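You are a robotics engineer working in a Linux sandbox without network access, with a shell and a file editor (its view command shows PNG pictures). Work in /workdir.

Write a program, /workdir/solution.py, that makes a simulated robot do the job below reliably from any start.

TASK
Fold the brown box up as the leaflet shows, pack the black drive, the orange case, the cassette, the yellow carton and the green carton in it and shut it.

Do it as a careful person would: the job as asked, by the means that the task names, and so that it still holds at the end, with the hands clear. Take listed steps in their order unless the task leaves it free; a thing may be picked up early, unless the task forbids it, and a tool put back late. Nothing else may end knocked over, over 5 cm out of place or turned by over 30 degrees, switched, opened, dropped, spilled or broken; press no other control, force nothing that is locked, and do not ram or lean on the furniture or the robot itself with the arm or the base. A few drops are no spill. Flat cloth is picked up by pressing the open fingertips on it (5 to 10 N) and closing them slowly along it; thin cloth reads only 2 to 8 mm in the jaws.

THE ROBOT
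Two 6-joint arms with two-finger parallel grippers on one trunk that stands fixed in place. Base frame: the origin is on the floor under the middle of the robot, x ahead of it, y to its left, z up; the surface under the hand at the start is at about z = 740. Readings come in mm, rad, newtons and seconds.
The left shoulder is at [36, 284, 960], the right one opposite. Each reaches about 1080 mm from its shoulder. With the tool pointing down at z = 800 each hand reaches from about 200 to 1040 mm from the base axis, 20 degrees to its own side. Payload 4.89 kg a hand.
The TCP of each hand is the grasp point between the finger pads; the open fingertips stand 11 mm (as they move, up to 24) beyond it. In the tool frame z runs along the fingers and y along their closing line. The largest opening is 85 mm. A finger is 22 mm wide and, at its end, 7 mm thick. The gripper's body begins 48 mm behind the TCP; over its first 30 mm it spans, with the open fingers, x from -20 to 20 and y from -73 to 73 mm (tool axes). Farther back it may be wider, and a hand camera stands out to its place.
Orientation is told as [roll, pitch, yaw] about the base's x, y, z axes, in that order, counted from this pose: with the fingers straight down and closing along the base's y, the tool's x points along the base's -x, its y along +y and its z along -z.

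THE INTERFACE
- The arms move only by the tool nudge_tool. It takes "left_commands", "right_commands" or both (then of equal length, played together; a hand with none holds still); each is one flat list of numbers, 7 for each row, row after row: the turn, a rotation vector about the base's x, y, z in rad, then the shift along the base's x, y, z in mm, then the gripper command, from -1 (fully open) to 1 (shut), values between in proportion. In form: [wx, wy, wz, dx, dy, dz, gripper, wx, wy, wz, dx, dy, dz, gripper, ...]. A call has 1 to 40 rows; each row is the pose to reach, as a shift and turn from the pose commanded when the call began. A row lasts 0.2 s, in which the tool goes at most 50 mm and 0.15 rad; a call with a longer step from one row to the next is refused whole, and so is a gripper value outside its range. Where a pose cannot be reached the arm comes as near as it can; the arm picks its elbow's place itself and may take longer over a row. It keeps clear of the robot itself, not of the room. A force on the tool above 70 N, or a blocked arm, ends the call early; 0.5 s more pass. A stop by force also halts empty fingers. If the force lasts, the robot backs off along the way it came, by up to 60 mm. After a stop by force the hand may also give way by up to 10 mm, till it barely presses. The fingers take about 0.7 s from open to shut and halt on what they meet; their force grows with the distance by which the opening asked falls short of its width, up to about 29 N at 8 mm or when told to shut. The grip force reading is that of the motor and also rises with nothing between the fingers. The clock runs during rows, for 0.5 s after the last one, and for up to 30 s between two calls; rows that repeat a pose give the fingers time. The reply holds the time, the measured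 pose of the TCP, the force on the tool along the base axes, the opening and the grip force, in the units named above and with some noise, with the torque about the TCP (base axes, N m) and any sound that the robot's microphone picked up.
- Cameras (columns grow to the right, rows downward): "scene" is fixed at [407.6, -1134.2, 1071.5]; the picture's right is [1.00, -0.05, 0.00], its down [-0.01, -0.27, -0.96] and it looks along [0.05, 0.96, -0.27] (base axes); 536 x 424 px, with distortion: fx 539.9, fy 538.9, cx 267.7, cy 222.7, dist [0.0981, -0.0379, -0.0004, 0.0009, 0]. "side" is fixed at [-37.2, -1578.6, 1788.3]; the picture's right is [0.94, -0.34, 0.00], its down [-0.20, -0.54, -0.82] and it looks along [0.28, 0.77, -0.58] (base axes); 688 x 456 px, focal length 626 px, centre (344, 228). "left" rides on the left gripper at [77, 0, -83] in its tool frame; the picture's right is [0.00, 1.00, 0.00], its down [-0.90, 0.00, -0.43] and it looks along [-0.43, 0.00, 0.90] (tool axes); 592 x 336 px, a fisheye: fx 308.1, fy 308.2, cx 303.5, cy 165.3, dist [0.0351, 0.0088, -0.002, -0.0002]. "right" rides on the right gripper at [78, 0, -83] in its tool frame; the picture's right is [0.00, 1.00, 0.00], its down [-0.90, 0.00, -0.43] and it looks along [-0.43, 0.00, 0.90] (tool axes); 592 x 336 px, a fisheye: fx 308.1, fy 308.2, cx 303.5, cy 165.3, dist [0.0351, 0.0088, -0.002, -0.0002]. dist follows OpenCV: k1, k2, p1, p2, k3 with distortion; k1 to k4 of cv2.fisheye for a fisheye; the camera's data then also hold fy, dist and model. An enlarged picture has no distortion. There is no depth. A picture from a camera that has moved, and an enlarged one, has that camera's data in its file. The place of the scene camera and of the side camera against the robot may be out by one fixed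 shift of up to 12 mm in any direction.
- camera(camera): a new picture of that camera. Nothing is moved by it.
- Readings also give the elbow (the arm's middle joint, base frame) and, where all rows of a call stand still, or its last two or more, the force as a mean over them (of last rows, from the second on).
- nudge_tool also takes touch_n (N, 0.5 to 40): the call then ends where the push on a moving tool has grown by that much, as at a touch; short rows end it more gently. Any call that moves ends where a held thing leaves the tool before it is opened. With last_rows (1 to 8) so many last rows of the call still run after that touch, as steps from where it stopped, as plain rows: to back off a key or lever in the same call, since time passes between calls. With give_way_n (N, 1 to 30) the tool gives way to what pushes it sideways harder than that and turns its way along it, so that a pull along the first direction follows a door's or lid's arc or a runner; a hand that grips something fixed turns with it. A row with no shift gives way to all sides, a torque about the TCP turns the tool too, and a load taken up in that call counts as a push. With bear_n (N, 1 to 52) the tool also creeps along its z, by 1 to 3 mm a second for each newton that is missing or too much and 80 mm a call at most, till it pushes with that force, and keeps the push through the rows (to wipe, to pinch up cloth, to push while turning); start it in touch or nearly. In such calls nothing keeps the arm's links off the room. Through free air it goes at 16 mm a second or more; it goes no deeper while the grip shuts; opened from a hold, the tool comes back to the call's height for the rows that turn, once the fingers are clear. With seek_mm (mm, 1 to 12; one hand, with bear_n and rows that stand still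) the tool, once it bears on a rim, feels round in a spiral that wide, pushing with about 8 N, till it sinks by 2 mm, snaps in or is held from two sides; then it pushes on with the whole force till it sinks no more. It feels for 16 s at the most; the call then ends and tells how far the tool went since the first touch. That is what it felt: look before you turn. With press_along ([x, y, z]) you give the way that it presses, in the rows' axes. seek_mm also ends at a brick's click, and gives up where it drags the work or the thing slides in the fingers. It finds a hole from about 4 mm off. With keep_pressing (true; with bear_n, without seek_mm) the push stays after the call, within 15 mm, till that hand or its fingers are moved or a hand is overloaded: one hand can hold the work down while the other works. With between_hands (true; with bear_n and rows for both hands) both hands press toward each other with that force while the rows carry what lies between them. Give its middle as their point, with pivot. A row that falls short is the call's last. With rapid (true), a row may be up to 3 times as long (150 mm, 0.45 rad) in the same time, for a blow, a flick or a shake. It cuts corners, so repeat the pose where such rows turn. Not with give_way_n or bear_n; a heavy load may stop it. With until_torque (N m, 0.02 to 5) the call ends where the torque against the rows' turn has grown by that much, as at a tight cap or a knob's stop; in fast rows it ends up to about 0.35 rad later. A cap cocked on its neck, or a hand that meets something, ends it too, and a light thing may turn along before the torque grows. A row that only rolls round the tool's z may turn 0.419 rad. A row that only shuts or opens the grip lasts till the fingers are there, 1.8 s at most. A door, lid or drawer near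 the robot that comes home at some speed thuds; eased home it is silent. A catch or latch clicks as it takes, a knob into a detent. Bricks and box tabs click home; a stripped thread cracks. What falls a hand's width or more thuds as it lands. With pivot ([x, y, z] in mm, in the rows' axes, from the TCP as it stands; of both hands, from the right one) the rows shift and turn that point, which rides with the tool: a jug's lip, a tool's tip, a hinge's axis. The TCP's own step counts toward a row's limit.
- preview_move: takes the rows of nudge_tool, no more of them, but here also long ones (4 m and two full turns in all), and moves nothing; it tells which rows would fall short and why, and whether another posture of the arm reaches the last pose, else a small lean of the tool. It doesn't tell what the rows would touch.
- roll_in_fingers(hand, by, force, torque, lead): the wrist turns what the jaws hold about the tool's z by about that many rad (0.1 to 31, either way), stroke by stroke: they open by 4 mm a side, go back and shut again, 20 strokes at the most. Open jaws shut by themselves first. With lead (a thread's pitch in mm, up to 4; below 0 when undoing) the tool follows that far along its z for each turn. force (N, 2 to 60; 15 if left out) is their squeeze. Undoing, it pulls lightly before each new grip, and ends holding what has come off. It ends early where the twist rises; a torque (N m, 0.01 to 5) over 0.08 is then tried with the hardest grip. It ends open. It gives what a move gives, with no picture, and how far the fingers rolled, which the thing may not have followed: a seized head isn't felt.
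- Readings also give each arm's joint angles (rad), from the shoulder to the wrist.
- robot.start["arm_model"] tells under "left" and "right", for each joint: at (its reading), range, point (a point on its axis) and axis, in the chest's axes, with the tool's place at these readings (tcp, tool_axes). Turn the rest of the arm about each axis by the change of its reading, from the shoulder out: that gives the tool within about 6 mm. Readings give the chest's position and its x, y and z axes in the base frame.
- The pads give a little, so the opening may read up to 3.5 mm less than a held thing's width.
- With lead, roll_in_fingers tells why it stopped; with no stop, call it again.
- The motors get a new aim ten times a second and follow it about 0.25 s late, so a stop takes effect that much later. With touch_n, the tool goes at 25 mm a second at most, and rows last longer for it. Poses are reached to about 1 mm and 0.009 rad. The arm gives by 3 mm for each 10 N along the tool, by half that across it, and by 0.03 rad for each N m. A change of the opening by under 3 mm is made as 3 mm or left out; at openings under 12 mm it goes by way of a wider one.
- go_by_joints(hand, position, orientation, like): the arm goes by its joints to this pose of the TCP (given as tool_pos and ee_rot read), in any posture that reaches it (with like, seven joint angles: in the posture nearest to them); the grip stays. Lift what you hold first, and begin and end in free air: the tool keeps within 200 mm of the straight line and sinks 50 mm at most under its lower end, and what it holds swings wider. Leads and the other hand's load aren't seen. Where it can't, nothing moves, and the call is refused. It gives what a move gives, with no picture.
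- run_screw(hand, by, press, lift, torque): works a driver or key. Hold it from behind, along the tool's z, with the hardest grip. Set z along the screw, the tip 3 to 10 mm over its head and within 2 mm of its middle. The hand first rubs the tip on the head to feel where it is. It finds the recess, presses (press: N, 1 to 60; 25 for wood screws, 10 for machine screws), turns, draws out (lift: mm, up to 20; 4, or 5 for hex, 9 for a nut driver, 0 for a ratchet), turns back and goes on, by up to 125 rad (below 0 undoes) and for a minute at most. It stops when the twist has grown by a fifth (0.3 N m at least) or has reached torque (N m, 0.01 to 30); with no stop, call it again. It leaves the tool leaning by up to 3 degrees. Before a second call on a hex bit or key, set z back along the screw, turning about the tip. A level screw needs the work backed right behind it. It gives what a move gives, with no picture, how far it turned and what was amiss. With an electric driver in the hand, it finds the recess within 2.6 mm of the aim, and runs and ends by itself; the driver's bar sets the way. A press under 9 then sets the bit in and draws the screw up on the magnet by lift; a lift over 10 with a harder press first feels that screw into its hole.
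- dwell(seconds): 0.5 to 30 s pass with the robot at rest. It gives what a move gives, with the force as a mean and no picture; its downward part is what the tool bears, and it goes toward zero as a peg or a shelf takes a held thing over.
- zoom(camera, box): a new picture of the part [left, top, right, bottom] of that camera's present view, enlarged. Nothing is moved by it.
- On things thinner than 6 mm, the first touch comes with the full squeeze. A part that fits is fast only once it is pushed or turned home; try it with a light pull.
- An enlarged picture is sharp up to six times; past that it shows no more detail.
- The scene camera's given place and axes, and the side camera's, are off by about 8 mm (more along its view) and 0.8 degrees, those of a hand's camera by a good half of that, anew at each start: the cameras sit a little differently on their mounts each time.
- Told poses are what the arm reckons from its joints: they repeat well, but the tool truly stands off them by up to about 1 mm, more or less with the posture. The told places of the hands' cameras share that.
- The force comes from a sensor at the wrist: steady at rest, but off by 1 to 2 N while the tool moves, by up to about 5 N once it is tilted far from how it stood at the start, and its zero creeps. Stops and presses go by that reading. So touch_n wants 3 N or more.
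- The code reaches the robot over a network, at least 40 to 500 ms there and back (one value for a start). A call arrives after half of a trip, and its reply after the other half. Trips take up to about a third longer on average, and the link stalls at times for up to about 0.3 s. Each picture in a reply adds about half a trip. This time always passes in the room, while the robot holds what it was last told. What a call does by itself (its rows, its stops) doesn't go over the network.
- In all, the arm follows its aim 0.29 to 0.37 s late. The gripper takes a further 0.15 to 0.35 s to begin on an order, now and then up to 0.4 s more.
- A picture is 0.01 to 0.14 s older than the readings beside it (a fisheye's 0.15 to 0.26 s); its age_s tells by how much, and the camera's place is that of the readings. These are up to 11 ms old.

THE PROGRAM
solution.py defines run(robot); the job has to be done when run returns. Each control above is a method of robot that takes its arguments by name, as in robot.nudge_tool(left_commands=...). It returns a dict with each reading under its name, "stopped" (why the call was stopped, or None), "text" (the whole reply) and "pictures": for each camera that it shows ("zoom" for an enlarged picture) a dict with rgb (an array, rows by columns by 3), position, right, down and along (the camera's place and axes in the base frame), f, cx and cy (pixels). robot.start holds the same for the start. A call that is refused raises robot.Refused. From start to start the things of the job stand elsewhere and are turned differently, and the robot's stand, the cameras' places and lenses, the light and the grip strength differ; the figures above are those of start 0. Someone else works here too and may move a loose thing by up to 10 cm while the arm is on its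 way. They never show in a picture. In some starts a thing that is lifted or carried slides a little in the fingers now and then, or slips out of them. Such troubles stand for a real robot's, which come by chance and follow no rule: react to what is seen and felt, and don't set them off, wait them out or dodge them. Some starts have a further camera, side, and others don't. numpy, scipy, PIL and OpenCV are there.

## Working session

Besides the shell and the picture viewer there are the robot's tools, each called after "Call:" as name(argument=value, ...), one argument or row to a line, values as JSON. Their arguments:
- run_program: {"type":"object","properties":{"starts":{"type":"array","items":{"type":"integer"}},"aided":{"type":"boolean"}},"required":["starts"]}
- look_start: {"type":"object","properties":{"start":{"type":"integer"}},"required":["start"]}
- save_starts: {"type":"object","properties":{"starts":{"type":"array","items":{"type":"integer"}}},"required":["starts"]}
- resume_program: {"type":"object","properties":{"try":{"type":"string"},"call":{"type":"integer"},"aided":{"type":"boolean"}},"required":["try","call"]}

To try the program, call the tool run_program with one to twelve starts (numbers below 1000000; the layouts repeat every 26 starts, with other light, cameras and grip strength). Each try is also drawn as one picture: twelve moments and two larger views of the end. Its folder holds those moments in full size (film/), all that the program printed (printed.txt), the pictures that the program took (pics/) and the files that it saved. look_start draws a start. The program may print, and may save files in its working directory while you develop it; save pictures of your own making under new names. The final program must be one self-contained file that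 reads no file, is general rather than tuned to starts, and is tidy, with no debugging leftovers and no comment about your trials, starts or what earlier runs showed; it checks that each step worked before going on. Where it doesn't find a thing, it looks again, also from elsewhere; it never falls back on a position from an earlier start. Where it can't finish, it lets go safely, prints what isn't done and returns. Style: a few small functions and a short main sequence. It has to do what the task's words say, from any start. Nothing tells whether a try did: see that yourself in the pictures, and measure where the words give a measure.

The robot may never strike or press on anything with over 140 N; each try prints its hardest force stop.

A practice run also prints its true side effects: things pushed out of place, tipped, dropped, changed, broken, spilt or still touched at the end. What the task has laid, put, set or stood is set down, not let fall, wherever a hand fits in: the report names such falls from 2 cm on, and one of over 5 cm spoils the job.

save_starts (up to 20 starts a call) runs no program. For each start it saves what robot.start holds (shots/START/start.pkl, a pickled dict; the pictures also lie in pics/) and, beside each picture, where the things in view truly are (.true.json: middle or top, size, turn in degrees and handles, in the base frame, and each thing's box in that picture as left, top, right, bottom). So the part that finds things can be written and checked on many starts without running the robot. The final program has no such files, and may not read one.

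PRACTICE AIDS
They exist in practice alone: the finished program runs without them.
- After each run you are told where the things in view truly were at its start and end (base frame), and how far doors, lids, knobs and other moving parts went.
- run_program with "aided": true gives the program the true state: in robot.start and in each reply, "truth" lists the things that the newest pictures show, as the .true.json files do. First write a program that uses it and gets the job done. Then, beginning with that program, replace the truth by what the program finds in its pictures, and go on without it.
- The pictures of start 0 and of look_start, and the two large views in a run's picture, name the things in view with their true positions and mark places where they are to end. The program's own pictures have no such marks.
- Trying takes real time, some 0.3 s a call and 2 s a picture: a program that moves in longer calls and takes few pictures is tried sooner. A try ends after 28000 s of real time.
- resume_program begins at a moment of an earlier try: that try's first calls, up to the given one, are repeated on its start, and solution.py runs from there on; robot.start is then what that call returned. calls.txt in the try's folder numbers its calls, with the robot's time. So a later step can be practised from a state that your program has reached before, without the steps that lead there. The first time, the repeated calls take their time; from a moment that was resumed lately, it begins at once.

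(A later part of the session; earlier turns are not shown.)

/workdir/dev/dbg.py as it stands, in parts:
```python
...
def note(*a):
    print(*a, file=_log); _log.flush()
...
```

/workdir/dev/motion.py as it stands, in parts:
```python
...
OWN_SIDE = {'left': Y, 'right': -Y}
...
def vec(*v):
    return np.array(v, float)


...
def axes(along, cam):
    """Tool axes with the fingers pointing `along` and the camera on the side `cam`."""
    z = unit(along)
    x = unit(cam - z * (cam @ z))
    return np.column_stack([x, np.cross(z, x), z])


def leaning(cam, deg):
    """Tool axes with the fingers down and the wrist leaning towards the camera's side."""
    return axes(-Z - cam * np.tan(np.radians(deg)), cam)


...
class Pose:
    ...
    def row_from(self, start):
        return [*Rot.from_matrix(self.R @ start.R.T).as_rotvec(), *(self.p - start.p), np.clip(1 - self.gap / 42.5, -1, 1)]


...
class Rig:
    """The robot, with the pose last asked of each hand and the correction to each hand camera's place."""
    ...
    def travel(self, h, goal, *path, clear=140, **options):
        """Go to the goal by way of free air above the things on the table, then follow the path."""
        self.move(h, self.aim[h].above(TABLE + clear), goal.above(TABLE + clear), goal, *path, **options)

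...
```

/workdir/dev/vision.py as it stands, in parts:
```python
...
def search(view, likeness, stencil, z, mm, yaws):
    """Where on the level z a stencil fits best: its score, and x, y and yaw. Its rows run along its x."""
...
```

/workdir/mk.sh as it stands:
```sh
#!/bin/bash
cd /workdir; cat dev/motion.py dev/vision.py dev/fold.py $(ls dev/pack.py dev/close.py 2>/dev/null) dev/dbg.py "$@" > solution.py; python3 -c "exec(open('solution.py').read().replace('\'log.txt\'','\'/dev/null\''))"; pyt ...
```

View /workdir/runs/026_start6/film.png

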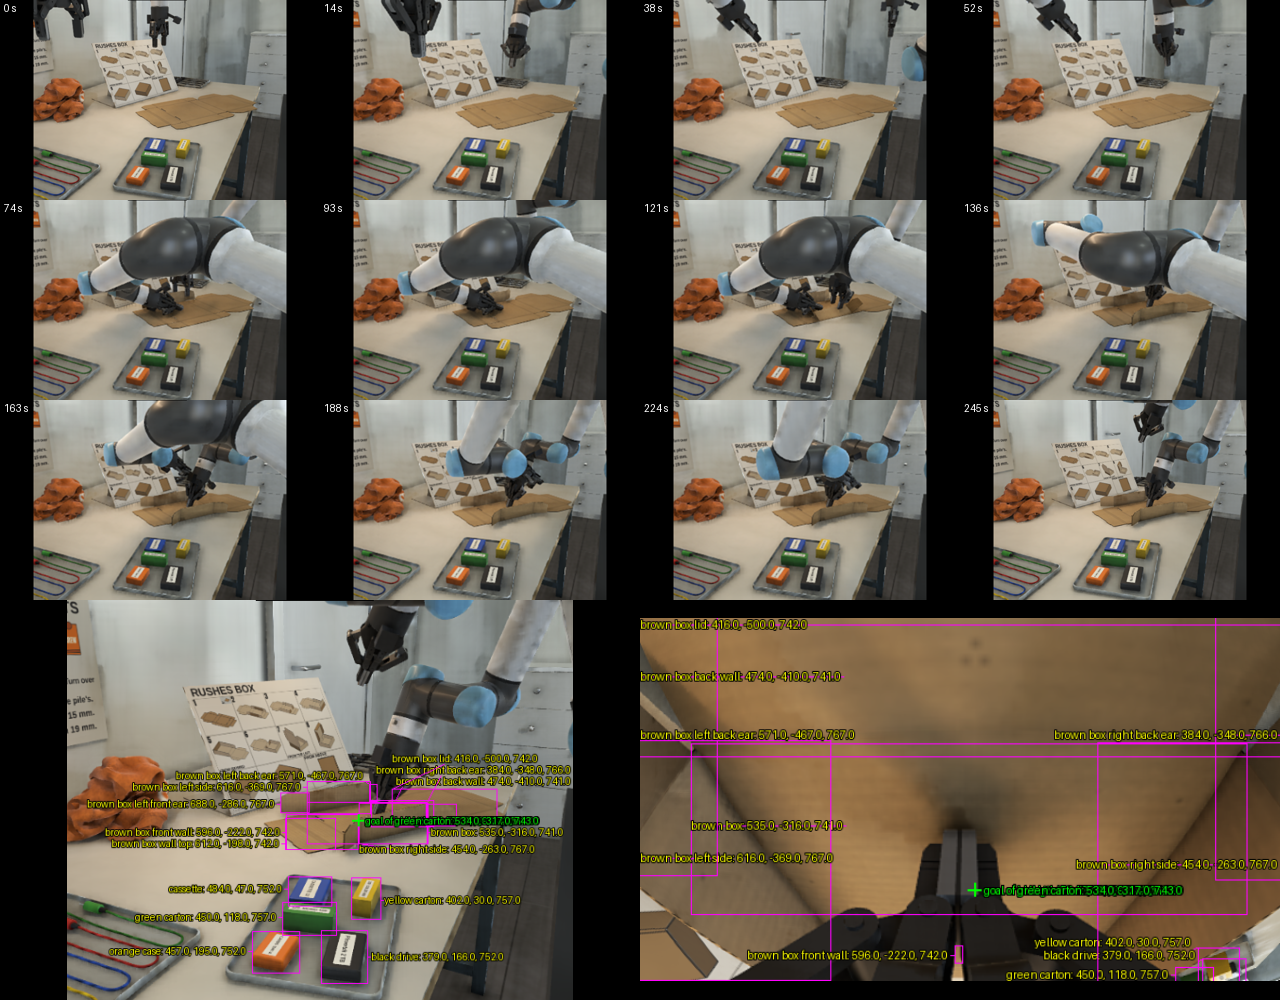

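```bash
cd /workdir
cat > dev/m_map.py <<'EOF'

def run(robot):
    rig = Rig(robot)
    first = True
    for h, ys in (('right', range(-600, -39, 40)), ('left', range(-320, 401, 60))):
        o = 'left' if h == 'right' else 'right'
        rig.travel(o, Pose(vec(400, 650 * OWN_SIDE[o][1], 1150), leaning(-X, 0), 0))
        rig.travel(h, Pose(vec(450, 250 * OWN_SIDE[h][1], 1000), leaning(OWN_SIDE[h], 0), 85))
        for lean, z, cam in ((0, 752, OWN_SIDE[h]), (15, 765, OWN_SIDE[h]), (-12, 752, OWN_SIDE[h]), (0, 790, OWN_SIDE[h]), (0, 752, -X)):
            out = []
            for y in ys:
                R = axes(-Z + X * np.tan(np.radians(lean)), cam)
                xs = list(range(400, 119, -10))
                rows = [float(v) for x in xs for v in Pose(vec(x, y, z), R, 85).row_from(rig.aim[h])]
                t = robot.preview_move(**{h + '_commands': rows})['text']
                if first: note(t[:900]); first = False
                m = re.search(r'rows? (\d+)', t)
                out.append(f'{y}:{xs[int(m.group(1)) - 1] + 10}' if m and 'short' in t else f'{y}:ok')
            note(h, lean, z, cam, ' '.join(out))
EOF
./mk.sh dev/m_map.py
```

```text
(no output)
```

Call:
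run_program(
  starts=[4],
)

```text
start 4: the program ran to its end; ended at 54 s after 145 calls; force stops 0; side effects: none; picture: runs/027_start4/film.png
truly, at the start (base frame, mm): brown box middle [349.0, -161.0, 741.0], turned -170.0 degrees; black drive middle [366.0, 150.0, 752.0], turned 174.0 degrees; brown box inside top [349.0, -162.0, 743.0], turned -170.0 degrees; orange case middle [283.0, 152.0, 752.0], turned 166.0 degrees; cassette middle [311.0, 299.0, 752.0], turned 173.0 degrees; yellow carton middle [393.0, 286.0, 757.0], turned 167.0 degrees; green carton middle [317.0, 221.0, 757.0], turned -97.0 degrees; yellow audio lead middle [561.0, 406.0, 746.0]; blue audio lead middle [561.0, 362.0, 746.0]; yellow audio plug middle [641.0, 392.0, 751.0], turned 90.0 degrees; red audio lead middle [561.0, 318.0, 746.0]; audio lead tray middle [600.0, 338.0, 745.0], turned -90.0 degrees; blue audio plug middle [641.0, 348.0, 751.0], turned 90.0 degrees; brown box left front ear middle [451.0, -29.0, 741.0], turned to -0.0 degrees (shut 90.0, open 0.0); yellow audio plug middle [691.0, 416.0, 751.0], turned 90.0 degrees; brown box left side middle [469.0, -140.0, 741.0], turned to 0.0 degrees (shut 90.0, open 0.0)
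truly, at the end (base frame, mm): brown box middle [349.0, -161.0, 741.0], turned -170.0 degrees; black drive middle [366.0, 150.0, 752.0], turned 174.0 degrees; brown box inside top [349.0, -162.0, 743.0], turned -170.0 degrees; orange case middle [283.0, 152.0, 752.0], turned 166.0 degrees; cassette middle [311.0, 299.0, 752.0], turned 173.0 degrees; yellow carton middle [393.0, 286.0, 757.0], turned 167.0 degrees; green carton middle [317.0, 221.0, 757.0], turned -97.0 degrees; green audio lead middle [561.0, 274.0, 746.0]; rushes tray middle [338.0, 224.0, 745.0], turned 171.0 degrees; red audio lead middle [561.0, 318.0, 746.0]; blue audio lead middle [561.0, 362.0, 746.0]; audio lead tray middle [600.0, 338.0, 745.0], turned -90.0 degrees; green audio plug middle [641.0, 260.0, 751.0], turned 90.0 degrees; yellow audio lead middle [561.0, 406.0, 746.0]; red audio plug middle [641.0, 304.0, 751.0], turned 90.0 degrees; blue audio plug middle [641.0, 348.0, 751.0], turned 90.0 degrees
truly, parts that move: brown box left front ear turns from 90 (shut) to 0 (open) degrees: -0 at the start, -0 to -0 on the way, -0 at the end; brown box left side turns from 90 (shut) to 0 (open) degrees: 0 at the start, 0 to 0 on the way, 0 at the end; brown box left back ear turns from 90 (shut) to 0 (open) degrees: 0 at the start, 0 to 0 on the way, 0 at the end; brown box front wall turns from 90 (shut) to 0 (open) degrees: -0 at the start, -0 to -0 on the way, -0 at the end; brown box wall top turns from 90 (shut) to 0 (open) degrees: -0 at the start, -0 to -0 on the way, -0 at the end; brown box inner wall turns from 90 (shut) to 0 (open) degrees: -0 at the start, -0 to -0 on the way, -0 at the end; brown box back wall turns from 90 (shut) to 0 (open) degrees: -0 at the start,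 -0 to -0 on the way, -0 at the end; brown box left lid wing turns from 90 (shut) to 0 (open) degrees: 0 at the start, 0 to 0 on the way, 0 at the end
```

```bash
cd /workdir; cat $(ls -d runs/* | tail -1)/log.txt | cut -c1-900
```

```text
#2 4s run L [399.9 649.9 386. ] F[ 0.2 -0.3 -0.2] g0 
#3 7s run R [ 449.3 -249.7  249.1] F[ 0.  -0.2  0.2] g85 
right hand would fall short: row 15, 16, 17, 18, 19, 20, 21, 22, 23, 24, 25, 26, 27, 28, 29 (row 15: the arm would meet the robot's body; short by 12.0 mm and 0.0 rad; another posture of the arm reaches the last pose)
right 0 752 [-0. -1. -0.] -600:270 -560:300 -520:320 -480:330 -440:340 -400:340 -360:330 -320:320 -280:300 -240:270 -200:240 -160:240 -120:240 -80:240 -40:240
right 15 765 [-0. -1. -0.] -600:340 -560:370 -520:390 -480:400 -440:410 -400:410 -360:400 -320:390 -280:370 -240:340 -200:300 -160:250 -120:250 -80:250 -40:250
right -12 752 [-0. -1. -0.] -600:220 -560:250 -520:270 -480:280 -440:290 -400:290 -360:280 -320:270 -280:250 -240:230 -200:230 -160:230 -120:230 -80:230 -40:230
right 0 790 [-0. -1. -0.] -600:260 -560:290 -520:310 -480:320 -440:330 -400:330 -360:320 -320:310 -280:290 -240:260 -200:220 -160:220 -120:220 -80:220 -40:220
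right 0 752 [-1. -0. -0.] -600:270 -560:300 -520:320 -480:330 -440:340 -400:340 -360:330 -320:320 -280:300 -240:270 -200:230 -160:180 -120:180 -80:180 -40:180
#4 32s run R [ 399.9 -650.5  385.4] F[-0.1  0.  -0.5] g0 
#5 35s run L [450.  249.7 248.9] F[-0.1  0.5 -0.3] g85 
left 0 752 [0. 1. 0.] -320:300 -260:270 -200:240 -140:240 -80:240 -20:240 40:240 100:240 160:240 220:260 280:300 340:330 400:340
left 15 765 [0. 1. 0.] -320:360 -260:340 -200:250 -140:250 -80:250 -20:250 40:250 100:250 160:250 220:320 280:370 340:400 400:410
left -12 752 [0. 1. 0.] -320:250 -260:230 -200:230 -140:230 -80:230 -20:230 40:230 100:230 160:230 220:230 280:250 340:280 400:290
left 0 790 [0. 1. 0.] -320:300 -260:270 -200:220 -140:220 -80:220 -20:220 40:220 100:220 160:220 220:240 280:290 340:320 400:330
left 0 752 [-1. -0. -0.] -320:300 -260:270 -200:180 -140:180 -80:180 -20:180 40:180 100:180 160:180 220:260 280:300 340:330 400:340
```

```bash
cd /workdir && cat mk.sh && ls -la dev old && cat dev/motion.py
```

```text
#!/bin/bash
cd /workdir; cat dev/motion.py dev/vision.py dev/fold.py $(ls dev/pack.py dev/close.py 2>/dev/null) dev/dbg.py "$@" > solution.py; python3 -c "exec(open('solution.py').read().replace('\'log.txt\'','\'/dev/null\''))"; python3 -m pyflakes solution.py 2>/dev/null
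dev:
total 52
drwxr-xr-x 2 agent agent  4096 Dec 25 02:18 .
drwxr-xr-x 8 agent agent  4096 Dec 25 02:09 ..
-rw-r--r-- 1 agent agent  3479 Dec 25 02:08 dbg.py
-rw-r--r-- 1 agent agent 11424 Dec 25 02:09 fold.py
-rw-r--r-- 1 agent agent  1097 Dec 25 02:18 m_map.py
-rw-r--r-- 1 agent agent   239 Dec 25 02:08 main_fold.py
-rw-r--r-- 1 agent agent  5251 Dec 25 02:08 motion.py
-rw-r--r-- 1 agent agent 10208 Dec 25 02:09 vision.py

old:
total 48
drwxr-xr-x 2 agent agent 4096 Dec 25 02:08 .
drwxr-xr-x 8 agent agent 4096 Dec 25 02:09 ..
-rw-r--r-- 1 agent agent 2970 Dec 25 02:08 dbg.py
-rw-r--r-- 1 agent agent 1278 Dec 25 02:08 e1.py
-rw-r--r-- 1 agent agent 1201 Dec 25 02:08 e2.py
-rw-r--r-- 1 agent agent 3881 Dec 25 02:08 e3.py
-rw-r--r-- 1 agent agent 4796 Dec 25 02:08 fold.py
-rw-r--r-- 1 agent agent 3949 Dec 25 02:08 motion.py
-rw-r--r-- 1 agent agent 1740 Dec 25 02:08 s1.py
-rw-r--r-- 1 agent agent 7891 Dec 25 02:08 vision.py
"""Fold a mailer box from its flat blank, pack five things in it and shut it.

Lengths are in mm and angles in degrees. The box's frame has its origin on the table under the middle of the
base, y towards the front wall (the left hand's side) and x away from the robot.
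"""
import re

import cv2
import numpy as np
from scipy.spatial.transform import Rotation as Rot

X, Y, Z = np.eye(3)
HANDS = ('left', 'right')
OWN_SIDE = {'left': Y, 'right': -Y}
TABLE = 740.0


class Snag(Exception):
    """A move ran into something."""


class Unfinished(Exception):
    """A step has failed for good."""


# ---------------------------------------------------------------- poses and moves

def vec(*v):
    return np.array(v, float)


def unit(v):
    return v / np.linalg.norm(v)


def turn(axis, deg):
    return cv2.Rodrigues(np.radians(deg) * axis)[0]


def axes(along, cam):
    """Tool axes with the fingers pointing `along` and the camera on the side `cam`."""
    z = unit(along)
    x = unit(cam - z * (cam @ z))
    return np.column_stack([x, np.cross(z, x), z])


def leaning(cam, deg):
    """Tool axes with the fingers down and the wrist leaning towards the camera's side."""
    return axes(-Z - cam * np.tan(np.radians(deg)), cam)


def tip_len(gap):
    """How far the fingertips stand beyond the TCP at this opening."""
    return np.sqrt(57.5 ** 2 - (gap / 2 - 5.5) ** 2) - 33.0


class Pose:
    def __init__(self, p, R, gap):
        self.p, self.R, self.gap = np.array(p, float), R, gap

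    def shifted(self, d, gap=None):
        return Pose(self.p + d, self.R, self.gap if gap is None else gap)

    def above(self, z):
        return self.shifted(Z * max(0, z - self.p[2]))

    def steps_to(self, goal, speed):
        spin = Rot.from_matrix(goal.R @ self.R.T).as_rotvec()
        n = int(max(np.linalg.norm(goal.p - self.p) / (0.2 * speed), np.linalg.norm(spin) / min(0.145, speed * 0.0015))) + 1
        return [Pose(self.p + s * (goal.p - self.p), Rot.from_rotvec(s * spin).as_matrix() @ self.R,
                     self.gap + s * (goal.gap - self.gap)) for s in np.arange(1, n + 1) / n]

    def row_from(self, start):
        return [*Rot.from_matrix(self.R @ start.R.T).as_rotvec(), *(self.p - start.p), np.clip(1 - self.gap / 42.5, -1, 1)]


class Frame:
    def __init__(self, x, y, yaw, z=TABLE):
        self.place(x, y, yaw, z)

    def place(self, x, y, yaw, z=TABLE):
        self.o, self.yaw, self.R = vec(x, y, z), yaw, turn(Z, yaw)

    def world(self, p):
        return np.asarray(p, float) @ self.R.T + self.o

    def local(self, p):
        return (p - self.o) @ self.R

    def pose(self, p, R, gap=0.0, at=(0, 0, 0)):
        """The pose that puts the point `at` (tool axes, from the middle of the fingertips) at p."""
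        return Pose(self.world(p - R @ (vec(*at) + Z * tip_len(gap))), self.R @ R, gap)


class Rig:
    """The robot, with the pose last asked of each hand and the correction to each hand camera's place."""

    def __init__(self, robot):
        self.robot, self.now = robot, robot.dwell(seconds=0.5)
        self.aim = {h: self.measured(h) for h in HANDS}
        self.mount = {h: np.zeros(6) for h in HANDS}

    def measured(self, h):
        R = Rot.from_euler('xyz', self.now[h + '_ee_rot']).as_matrix() @ np.diag([-1.0, 1.0, -1.0])
        return Pose(self.now[h + '_tool_pos'], R, min(85.0, self.now[h + '_finger_gap']))

    def force(self, h):
        return np.array(self.now.get(h + '_mean force', self.now[h + '_contact_force']))

    def resync(self, h):
        self.aim[h] = self.measured(h).shifted(0, self.aim[h].gap)

    def move(self, h, *path, speed=240, rest=0, **options):
        """Follow the path, then stand for `rest` rows; True if it ended at a touch."""
        rows = [self.aim[h]]
        for goal in path:
            rows += rows[-1].steps_to(goal, speed)
        rows = rows[1:] + rows[-1:] * rest
        while rows:
            part = rows[:40]
            commands = [float(v) for q in part for v in q.row_from(self.aim[h])]
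            self.now = self.robot.nudge_tool(**{h + '_commands': commands}, **options)
            self.aim[h], rows, stop = part[-1], rows[40:], self.now['stopped']
            if stop:
                row = max(1, int(re.search(r'\d+', stop + ' 1').group()))
                self.aim[h] = part[:row][-1]
                rows = part[row:] + rows
            if stop or 'bear_n' in options:
                self.resync(h)
            if stop and 'held thing' not in stop:
                if 'touch_n' in options:
                    return True
                raise Snag(stop)
            if stop:
                rows = self.aim[h].steps_to((rows or part[-1:])[0], speed) + rows[1:]
        return False

    def travel(self, h, goal, *path, clear=140, **options):
        """Go to the goal by way of free air above the things on the table, then follow the path."""
        self.move(h, self.aim[h].above(TABLE + clear), goal.above(TABLE + clear), goal, *path, **options)

    def lift(self, h, by=40):
        self.move(h, self.aim[h].shifted(Z * by), rest=1)
        self.resync(h)

    def bear(self, h, force, way, rest, **options):
        self.move(h, rest=rest + 1, bear_n=force, press_along=way.tolist(), **options)
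```

```bash
cd /workdir && cat dev/vision.py
```

```text
# ---------------------------------------------------------------- the box's shape

T = 1.4  # half the card's thickness


def mirrored(*half):
    return [*half, *((-x, y) for x, y in half[::-1])]


# Each panel: its parent, a point of its crease, the way it points when flat, and its outline on the flat blank.
PANELS = {
    'base': (None, (0, 0), Y, mirrored((96.5, -86.5), (96.5, 86.5))),
    'front': ('base', (0, 86.5), Y, mirrored((98, 86.5), (98, 137.6))),
    'rim': ('front', (0, 137.6), Y, mirrored((94, 137.6), (94, 144.3))),
    'inner': ('rim', (0, 144.3), Y, mirrored((94, 144.3), (91, 194), (70, 194), (70, 197), (36, 197), (36, 194))),
    'back': ('base', (0, -86.5), -Y, mirrored((96, -86.5), (96, -138))),
    'lid': ('back', (0, -138), -Y, mirrored((92, -138), (92, -301))),
    'flap': ('lid', (0, -301), -Y, mirrored((88, -301), (76, -343.5))),
}
for s in (-1, 1):
    PANELS['side', s] = 'base', (s * 96.5, 0), s * X, vec((96.5, -83), (147.5, -83), (147.5, 83), (96.5, 83)) * (s, 1)
    PANELS['wing', s] = 'lid', (s * 92, 0), s * X, vec(
        (92, -143), (103, -146), (114, -156), (125, -172), (135, -192), (135, -278), (92, -295)) * (s, 1)
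    for e in (-1, 1):
        PANELS['ear', s, e] = ('side', s), (0, e * 83), e * Y, vec(
            (99.5, 83), (146, 83), (146, 121), (135.5, 142), (99.5, 142)) * (s, e)


def ring(corners, step):
    """The outline through these corners, with a point every `step` or so."""
    corners = np.array(corners, float)
    return np.concatenate([np.linspace(a, b, int(np.linalg.norm(b - a) / step) + 1, endpoint=False)
                           for a, b in zip(corners, np.roll(corners, -1, 0))])


RINGS = {name: ring([(x, y, T) for x, y in panel[3]], 8) for name, panel in PANELS.items()}


def box_faces(frame, folds):
    """The outline of each panel in the room, for these crease angles."""
    place = {None: (frame.R, frame.o)}
    for name, (parent, crease, way, _) in PANELS.items():
        (R, t), o, Q = place[parent], vec(*crease, T), turn(vec(way[1], -way[0], 0), folds.get(name, 0))
        place[name] = R @ Q, R @ (o - Q @ o) + t
    return [RINGS[name] @ place[name][0].T + place[name][1] for name in PANELS]


class Box(Frame):
    """The box's frame, and the angle of each crease that has been bent."""

    def __init__(self, x, y, yaw):
        super().__init__(x, y, yaw)
        self.folds = {}

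    def faces(self, folds=()):
        return box_faces(self, {**self.folds, **dict(folds)})


# ---------------------------------------------------------------- seeing

class View:
    """A picture from a hand's camera; `mount` corrects the told place of the camera (mm and degrees)."""

    def __init__(self, picture, mount):
        self.data, self.mount = picture, mount
        self.told = np.array([picture['right'], picture['down'], picture['along']])
        self.rgb = cv2.GaussianBlur(picture['rgb'].astype(np.float32), (0, 0), 0.8)
        red, _, blue = cv2.split(self.rgb)
        self.warm, self.light = (red - blue) / (red + blue + 15), self.rgb.mean(2)

    def project(self, points):
        c = self.data
        q = ((points - c['position']) @ self.told.T - self.mount[:3]) @ turn(self.mount[3:], 1)
        r = np.hypot(q[..., 0], q[..., 1]) + 1e-9
        a = np.minimum(np.arctan2(r, q[..., 2]), 1.7)
        s = a * np.polyval([*c['dist'][::-1], 1], a * a) / r
        return q[..., :2] * s[..., None] * (c['f'], c['fy']) + (c['cx'], c['cy'])

    def cover(self, faces, scale=1):
        mask = np.zeros(np.multiply(self.light.shape, scale), np.uint8)
        for face in faces:
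            cv2.fillPoly(mask, [np.round(((self.project(face) + 0.5) * scale - 0.5) * 16).astype(np.int32)], 1, shift=4)
        return mask

    def own_fingers(self):
        """The part of the picture that the shut gripper hides."""
        row, col = np.indices(self.light.shape) / len(self.light)
        return (row > 0.8) | (row > 0.57) & (abs(col - col.mean()) < 0.18)

    def white(self):
        """The table's colour in this picture."""
        bright = self.light > 0.6 * np.percentile(self.light, 92)
        pale = bright & (self.warm < np.percentile(self.warm[bright], 10) + 0.09)
        return np.median(self.rgb[pale & (self.light >= np.median(self.light[pale]))], 0)

    def cardness(self):
        """Per pixel: 1 on card, -1 on pale things, NaN on dark ones such as the fingers."""
        white = self.white()
        warm = self.warm - (white[0] - white[2]) / (white[0] + white[2] + 15)
        card = np.percentile(np.r_[warm[(warm > 0.1) & (warm < 0.4)], 0.22], 35)
        likeness = np.clip(2 * warm / card - 1, -1.2, 1.2).astype(np.float32)
        return np.where((self.light < 0.4 * white.mean()) & (likeness < 0), np.nan, likeness)


def pick(image, uv, outside=np.nan):
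    uv = uv.astype(np.float32)
    return cv2.remap(image, uv[..., 0], uv[..., 1], cv2.INTER_LINEAR, borderValue=outside)


def look(rig, h, place=None, cam=-X, tilt=0):
    """A picture with the hand's camera at `place`, on the side `cam` of the fingers and tilted towards them."""
    if place is not None:
        R = leaning(cam, tilt - 25.5)
        rig.travel(h, Pose(place - R @ vec(77, 0, -83), R, 0), rest=2)
    return View(rig.robot.camera(camera=h)['pictures'][h], rig.mount[h])


def search(view, likeness, stencil, z, mm, yaws):
    """Where on the level z a stencil fits best: its score, and x, y and yaw. Its rows run along its x."""
    x, y, _ = view.data['position']
    grid = np.dstack(np.broadcast_arrays(np.arange(x - 400, x + 400, mm)[:, None], np.arange(y - 600, y + 600, mm), z))
    half = len(stencil) // 2
    plan, found = np.pad(np.nan_to_num(pick(likeness, view.project(grid))), half), []
    for yaw in yaws:
        turned = cv2.warpAffine(stencil, cv2.getRotationMatrix2D((half, half), yaw, 1), stencil.shape)
        score = cv2.matchTemplate(plan, turned, cv2.TM_CCORR)
        found.append((score.max(), (*grid.reshape(-1, 3)[score.argmax(), :2], yaw)))
    return max(found)


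def midpoints(faces):
    return np.concatenate([(face + np.roll(face, -1, 0)) / 2 for face in faces])


def silhouette(view, faces, likeness, reach):
    """The model's outline points that are in sight, their normals, and where an edge is seen near each (or NaN)."""
    uv = view.project(midpoints(faces))
    way = np.concatenate([np.roll(p, -1, 0) - p for p in map(view.project, faces)])
    length = np.linalg.norm(way, axis=1)
    normal = way[:, ::-1] * (1, -1) / (length[:, None] + 1e-9)

    def across(px):
        return uv[:, None] + np.reshape(px, (-1, 1)) * normal[:, None]

    covered = pick(view.cover(faces, 3), across([-4, -1.2, 1.2, 4]) * 3 + 1, 1) > 0
    plus, minus = covered[:, 0] & ~covered[:, 2:].any(1), covered[:, 3] & ~covered[:, :2].any(1)
    normal[minus] *= -1
    px = np.arange(-reach - 3, reach + 3.1, 0.5)
    windows = np.lib.stride_tricks.sliding_window_view(pick(likeness, across(px)), 13, 1)
    drop = windows @ np.r_[np.ones(6), 0, -np.ones(6)] / 12
    shown = np.flatnonzero((plus | minus) & (length > 1.5) & np.isfinite(drop[:, 2 * reach]))
    px, drop = px[6:-6], np.nan_to_num(drop)
    best = drop.max(1, keepdims=True)
    peak = np.maximum(drop - 0.8 * best, 0) * (abs(px - px[drop.argmax(1), None]) < 2.1) + 1e-9
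    offset = np.where(best[:, 0] > 0.35, peak @ px / peak.sum(1), np.nan)
    return shown, normal[shown], (uv + normal * offset[:, None])[shown]


def fit(views, likeness, model, start, spread, reaches=(12, 7, 4, 3)):
    """Adjust the parameters of `model` till its outline lies on the edges seen; also gives the share that does."""
    start, spread = np.array(start, float), np.array(spread, float)
    p = start
    for reach in reaches:
        matches = [silhouette(v, model(p), like, reach) for v, like in zip(views, likeness)]

        def misses(q):
            points = midpoints(model(q))
            return np.nan_to_num(np.concatenate(
                [((v.project(points[i]) - seen) * n).sum(1) for v, (i, n, seen) in zip(views, matches)]), nan=99)

        for _ in range(3):
            miss = misses(p)
            J = np.column_stack([(misses(p + d) - miss) / 0.01 for d in np.diag(0.01 * spread)])
            weighted = J.T * 0.3 / (1 + (4 * miss / reach) ** 2)
            p = p - spread * np.linalg.solve(weighted @ J + np.eye(len(p)), weighted @ miss + (p - start) / spread)
    miss = abs(misses(p))
    return p, (miss < 2).sum() / max(len(miss), 25)


def spot_box(view, folds):
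    """Search the whole picture for the box."""
    mask = np.zeros((151, 151), np.float32)
    for face in box_faces(Frame(0, 0, 0), folds):
        cv2.fillPoly(mask, [np.round(face[:, 1::-1] / 5 + 75).astype(np.int32)], 1)
    stencil = (1.5 * mask - 0.5 * cv2.dilate(mask, np.ones((7, 7)))) / mask.sum()
    return search(view, view.cardness(), stencil, TABLE + 20 * bool(folds), 5, range(-90, 90, 3))


def track_box(view, B, watch):
    """Update the box's frame and creases from a picture; those in `watch` may stand at any angle."""
    likeness = view.cardness()
    folds, weight = dict(B.folds), np.nan_to_num(likeness)
    for name in watch:
        folds[name] = max(range(0, 106, 5), key=lambda a: (view.cover(box_faces(B, {**folds, name: a})) * weight).sum())
    p, share = fit([view], [likeness], lambda p: box_faces(Frame(*p[:3]), dict(zip(folds, p[3:]))),
                   [*B.o[:2], B.yaw, *folds.values()], [5, 5, 2] + [15 if name in watch else 2 for name in folds])
    if share > 0.55:
        B.place(*p[:3])
        B.folds.update(zip(folds, p[3:]))
    return share > 0.55


def see(rig, B, h, place, cam, tilt=0, watch=()):
    """Look at the box from `place` (box frame); if it isn't where it was, search for it from higher up."""
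    if track_box(look(rig, h, B.world(place), B.R @ cam, tilt), B, watch):
        return
    for x in (20, 100, -40):
        view = look(rig, h, B.world((x, place[1], 430)), -X)
        if track_box(view, B, watch):
            return
        moved = Box(*spot_box(view, B.folds)[1])
        moved.folds = B.folds
        if track_box(view, moved, watch):
            return B.place(*moved.o[:2], moved.yaw)
    raise Unfinished('the box is not to be seen')
```

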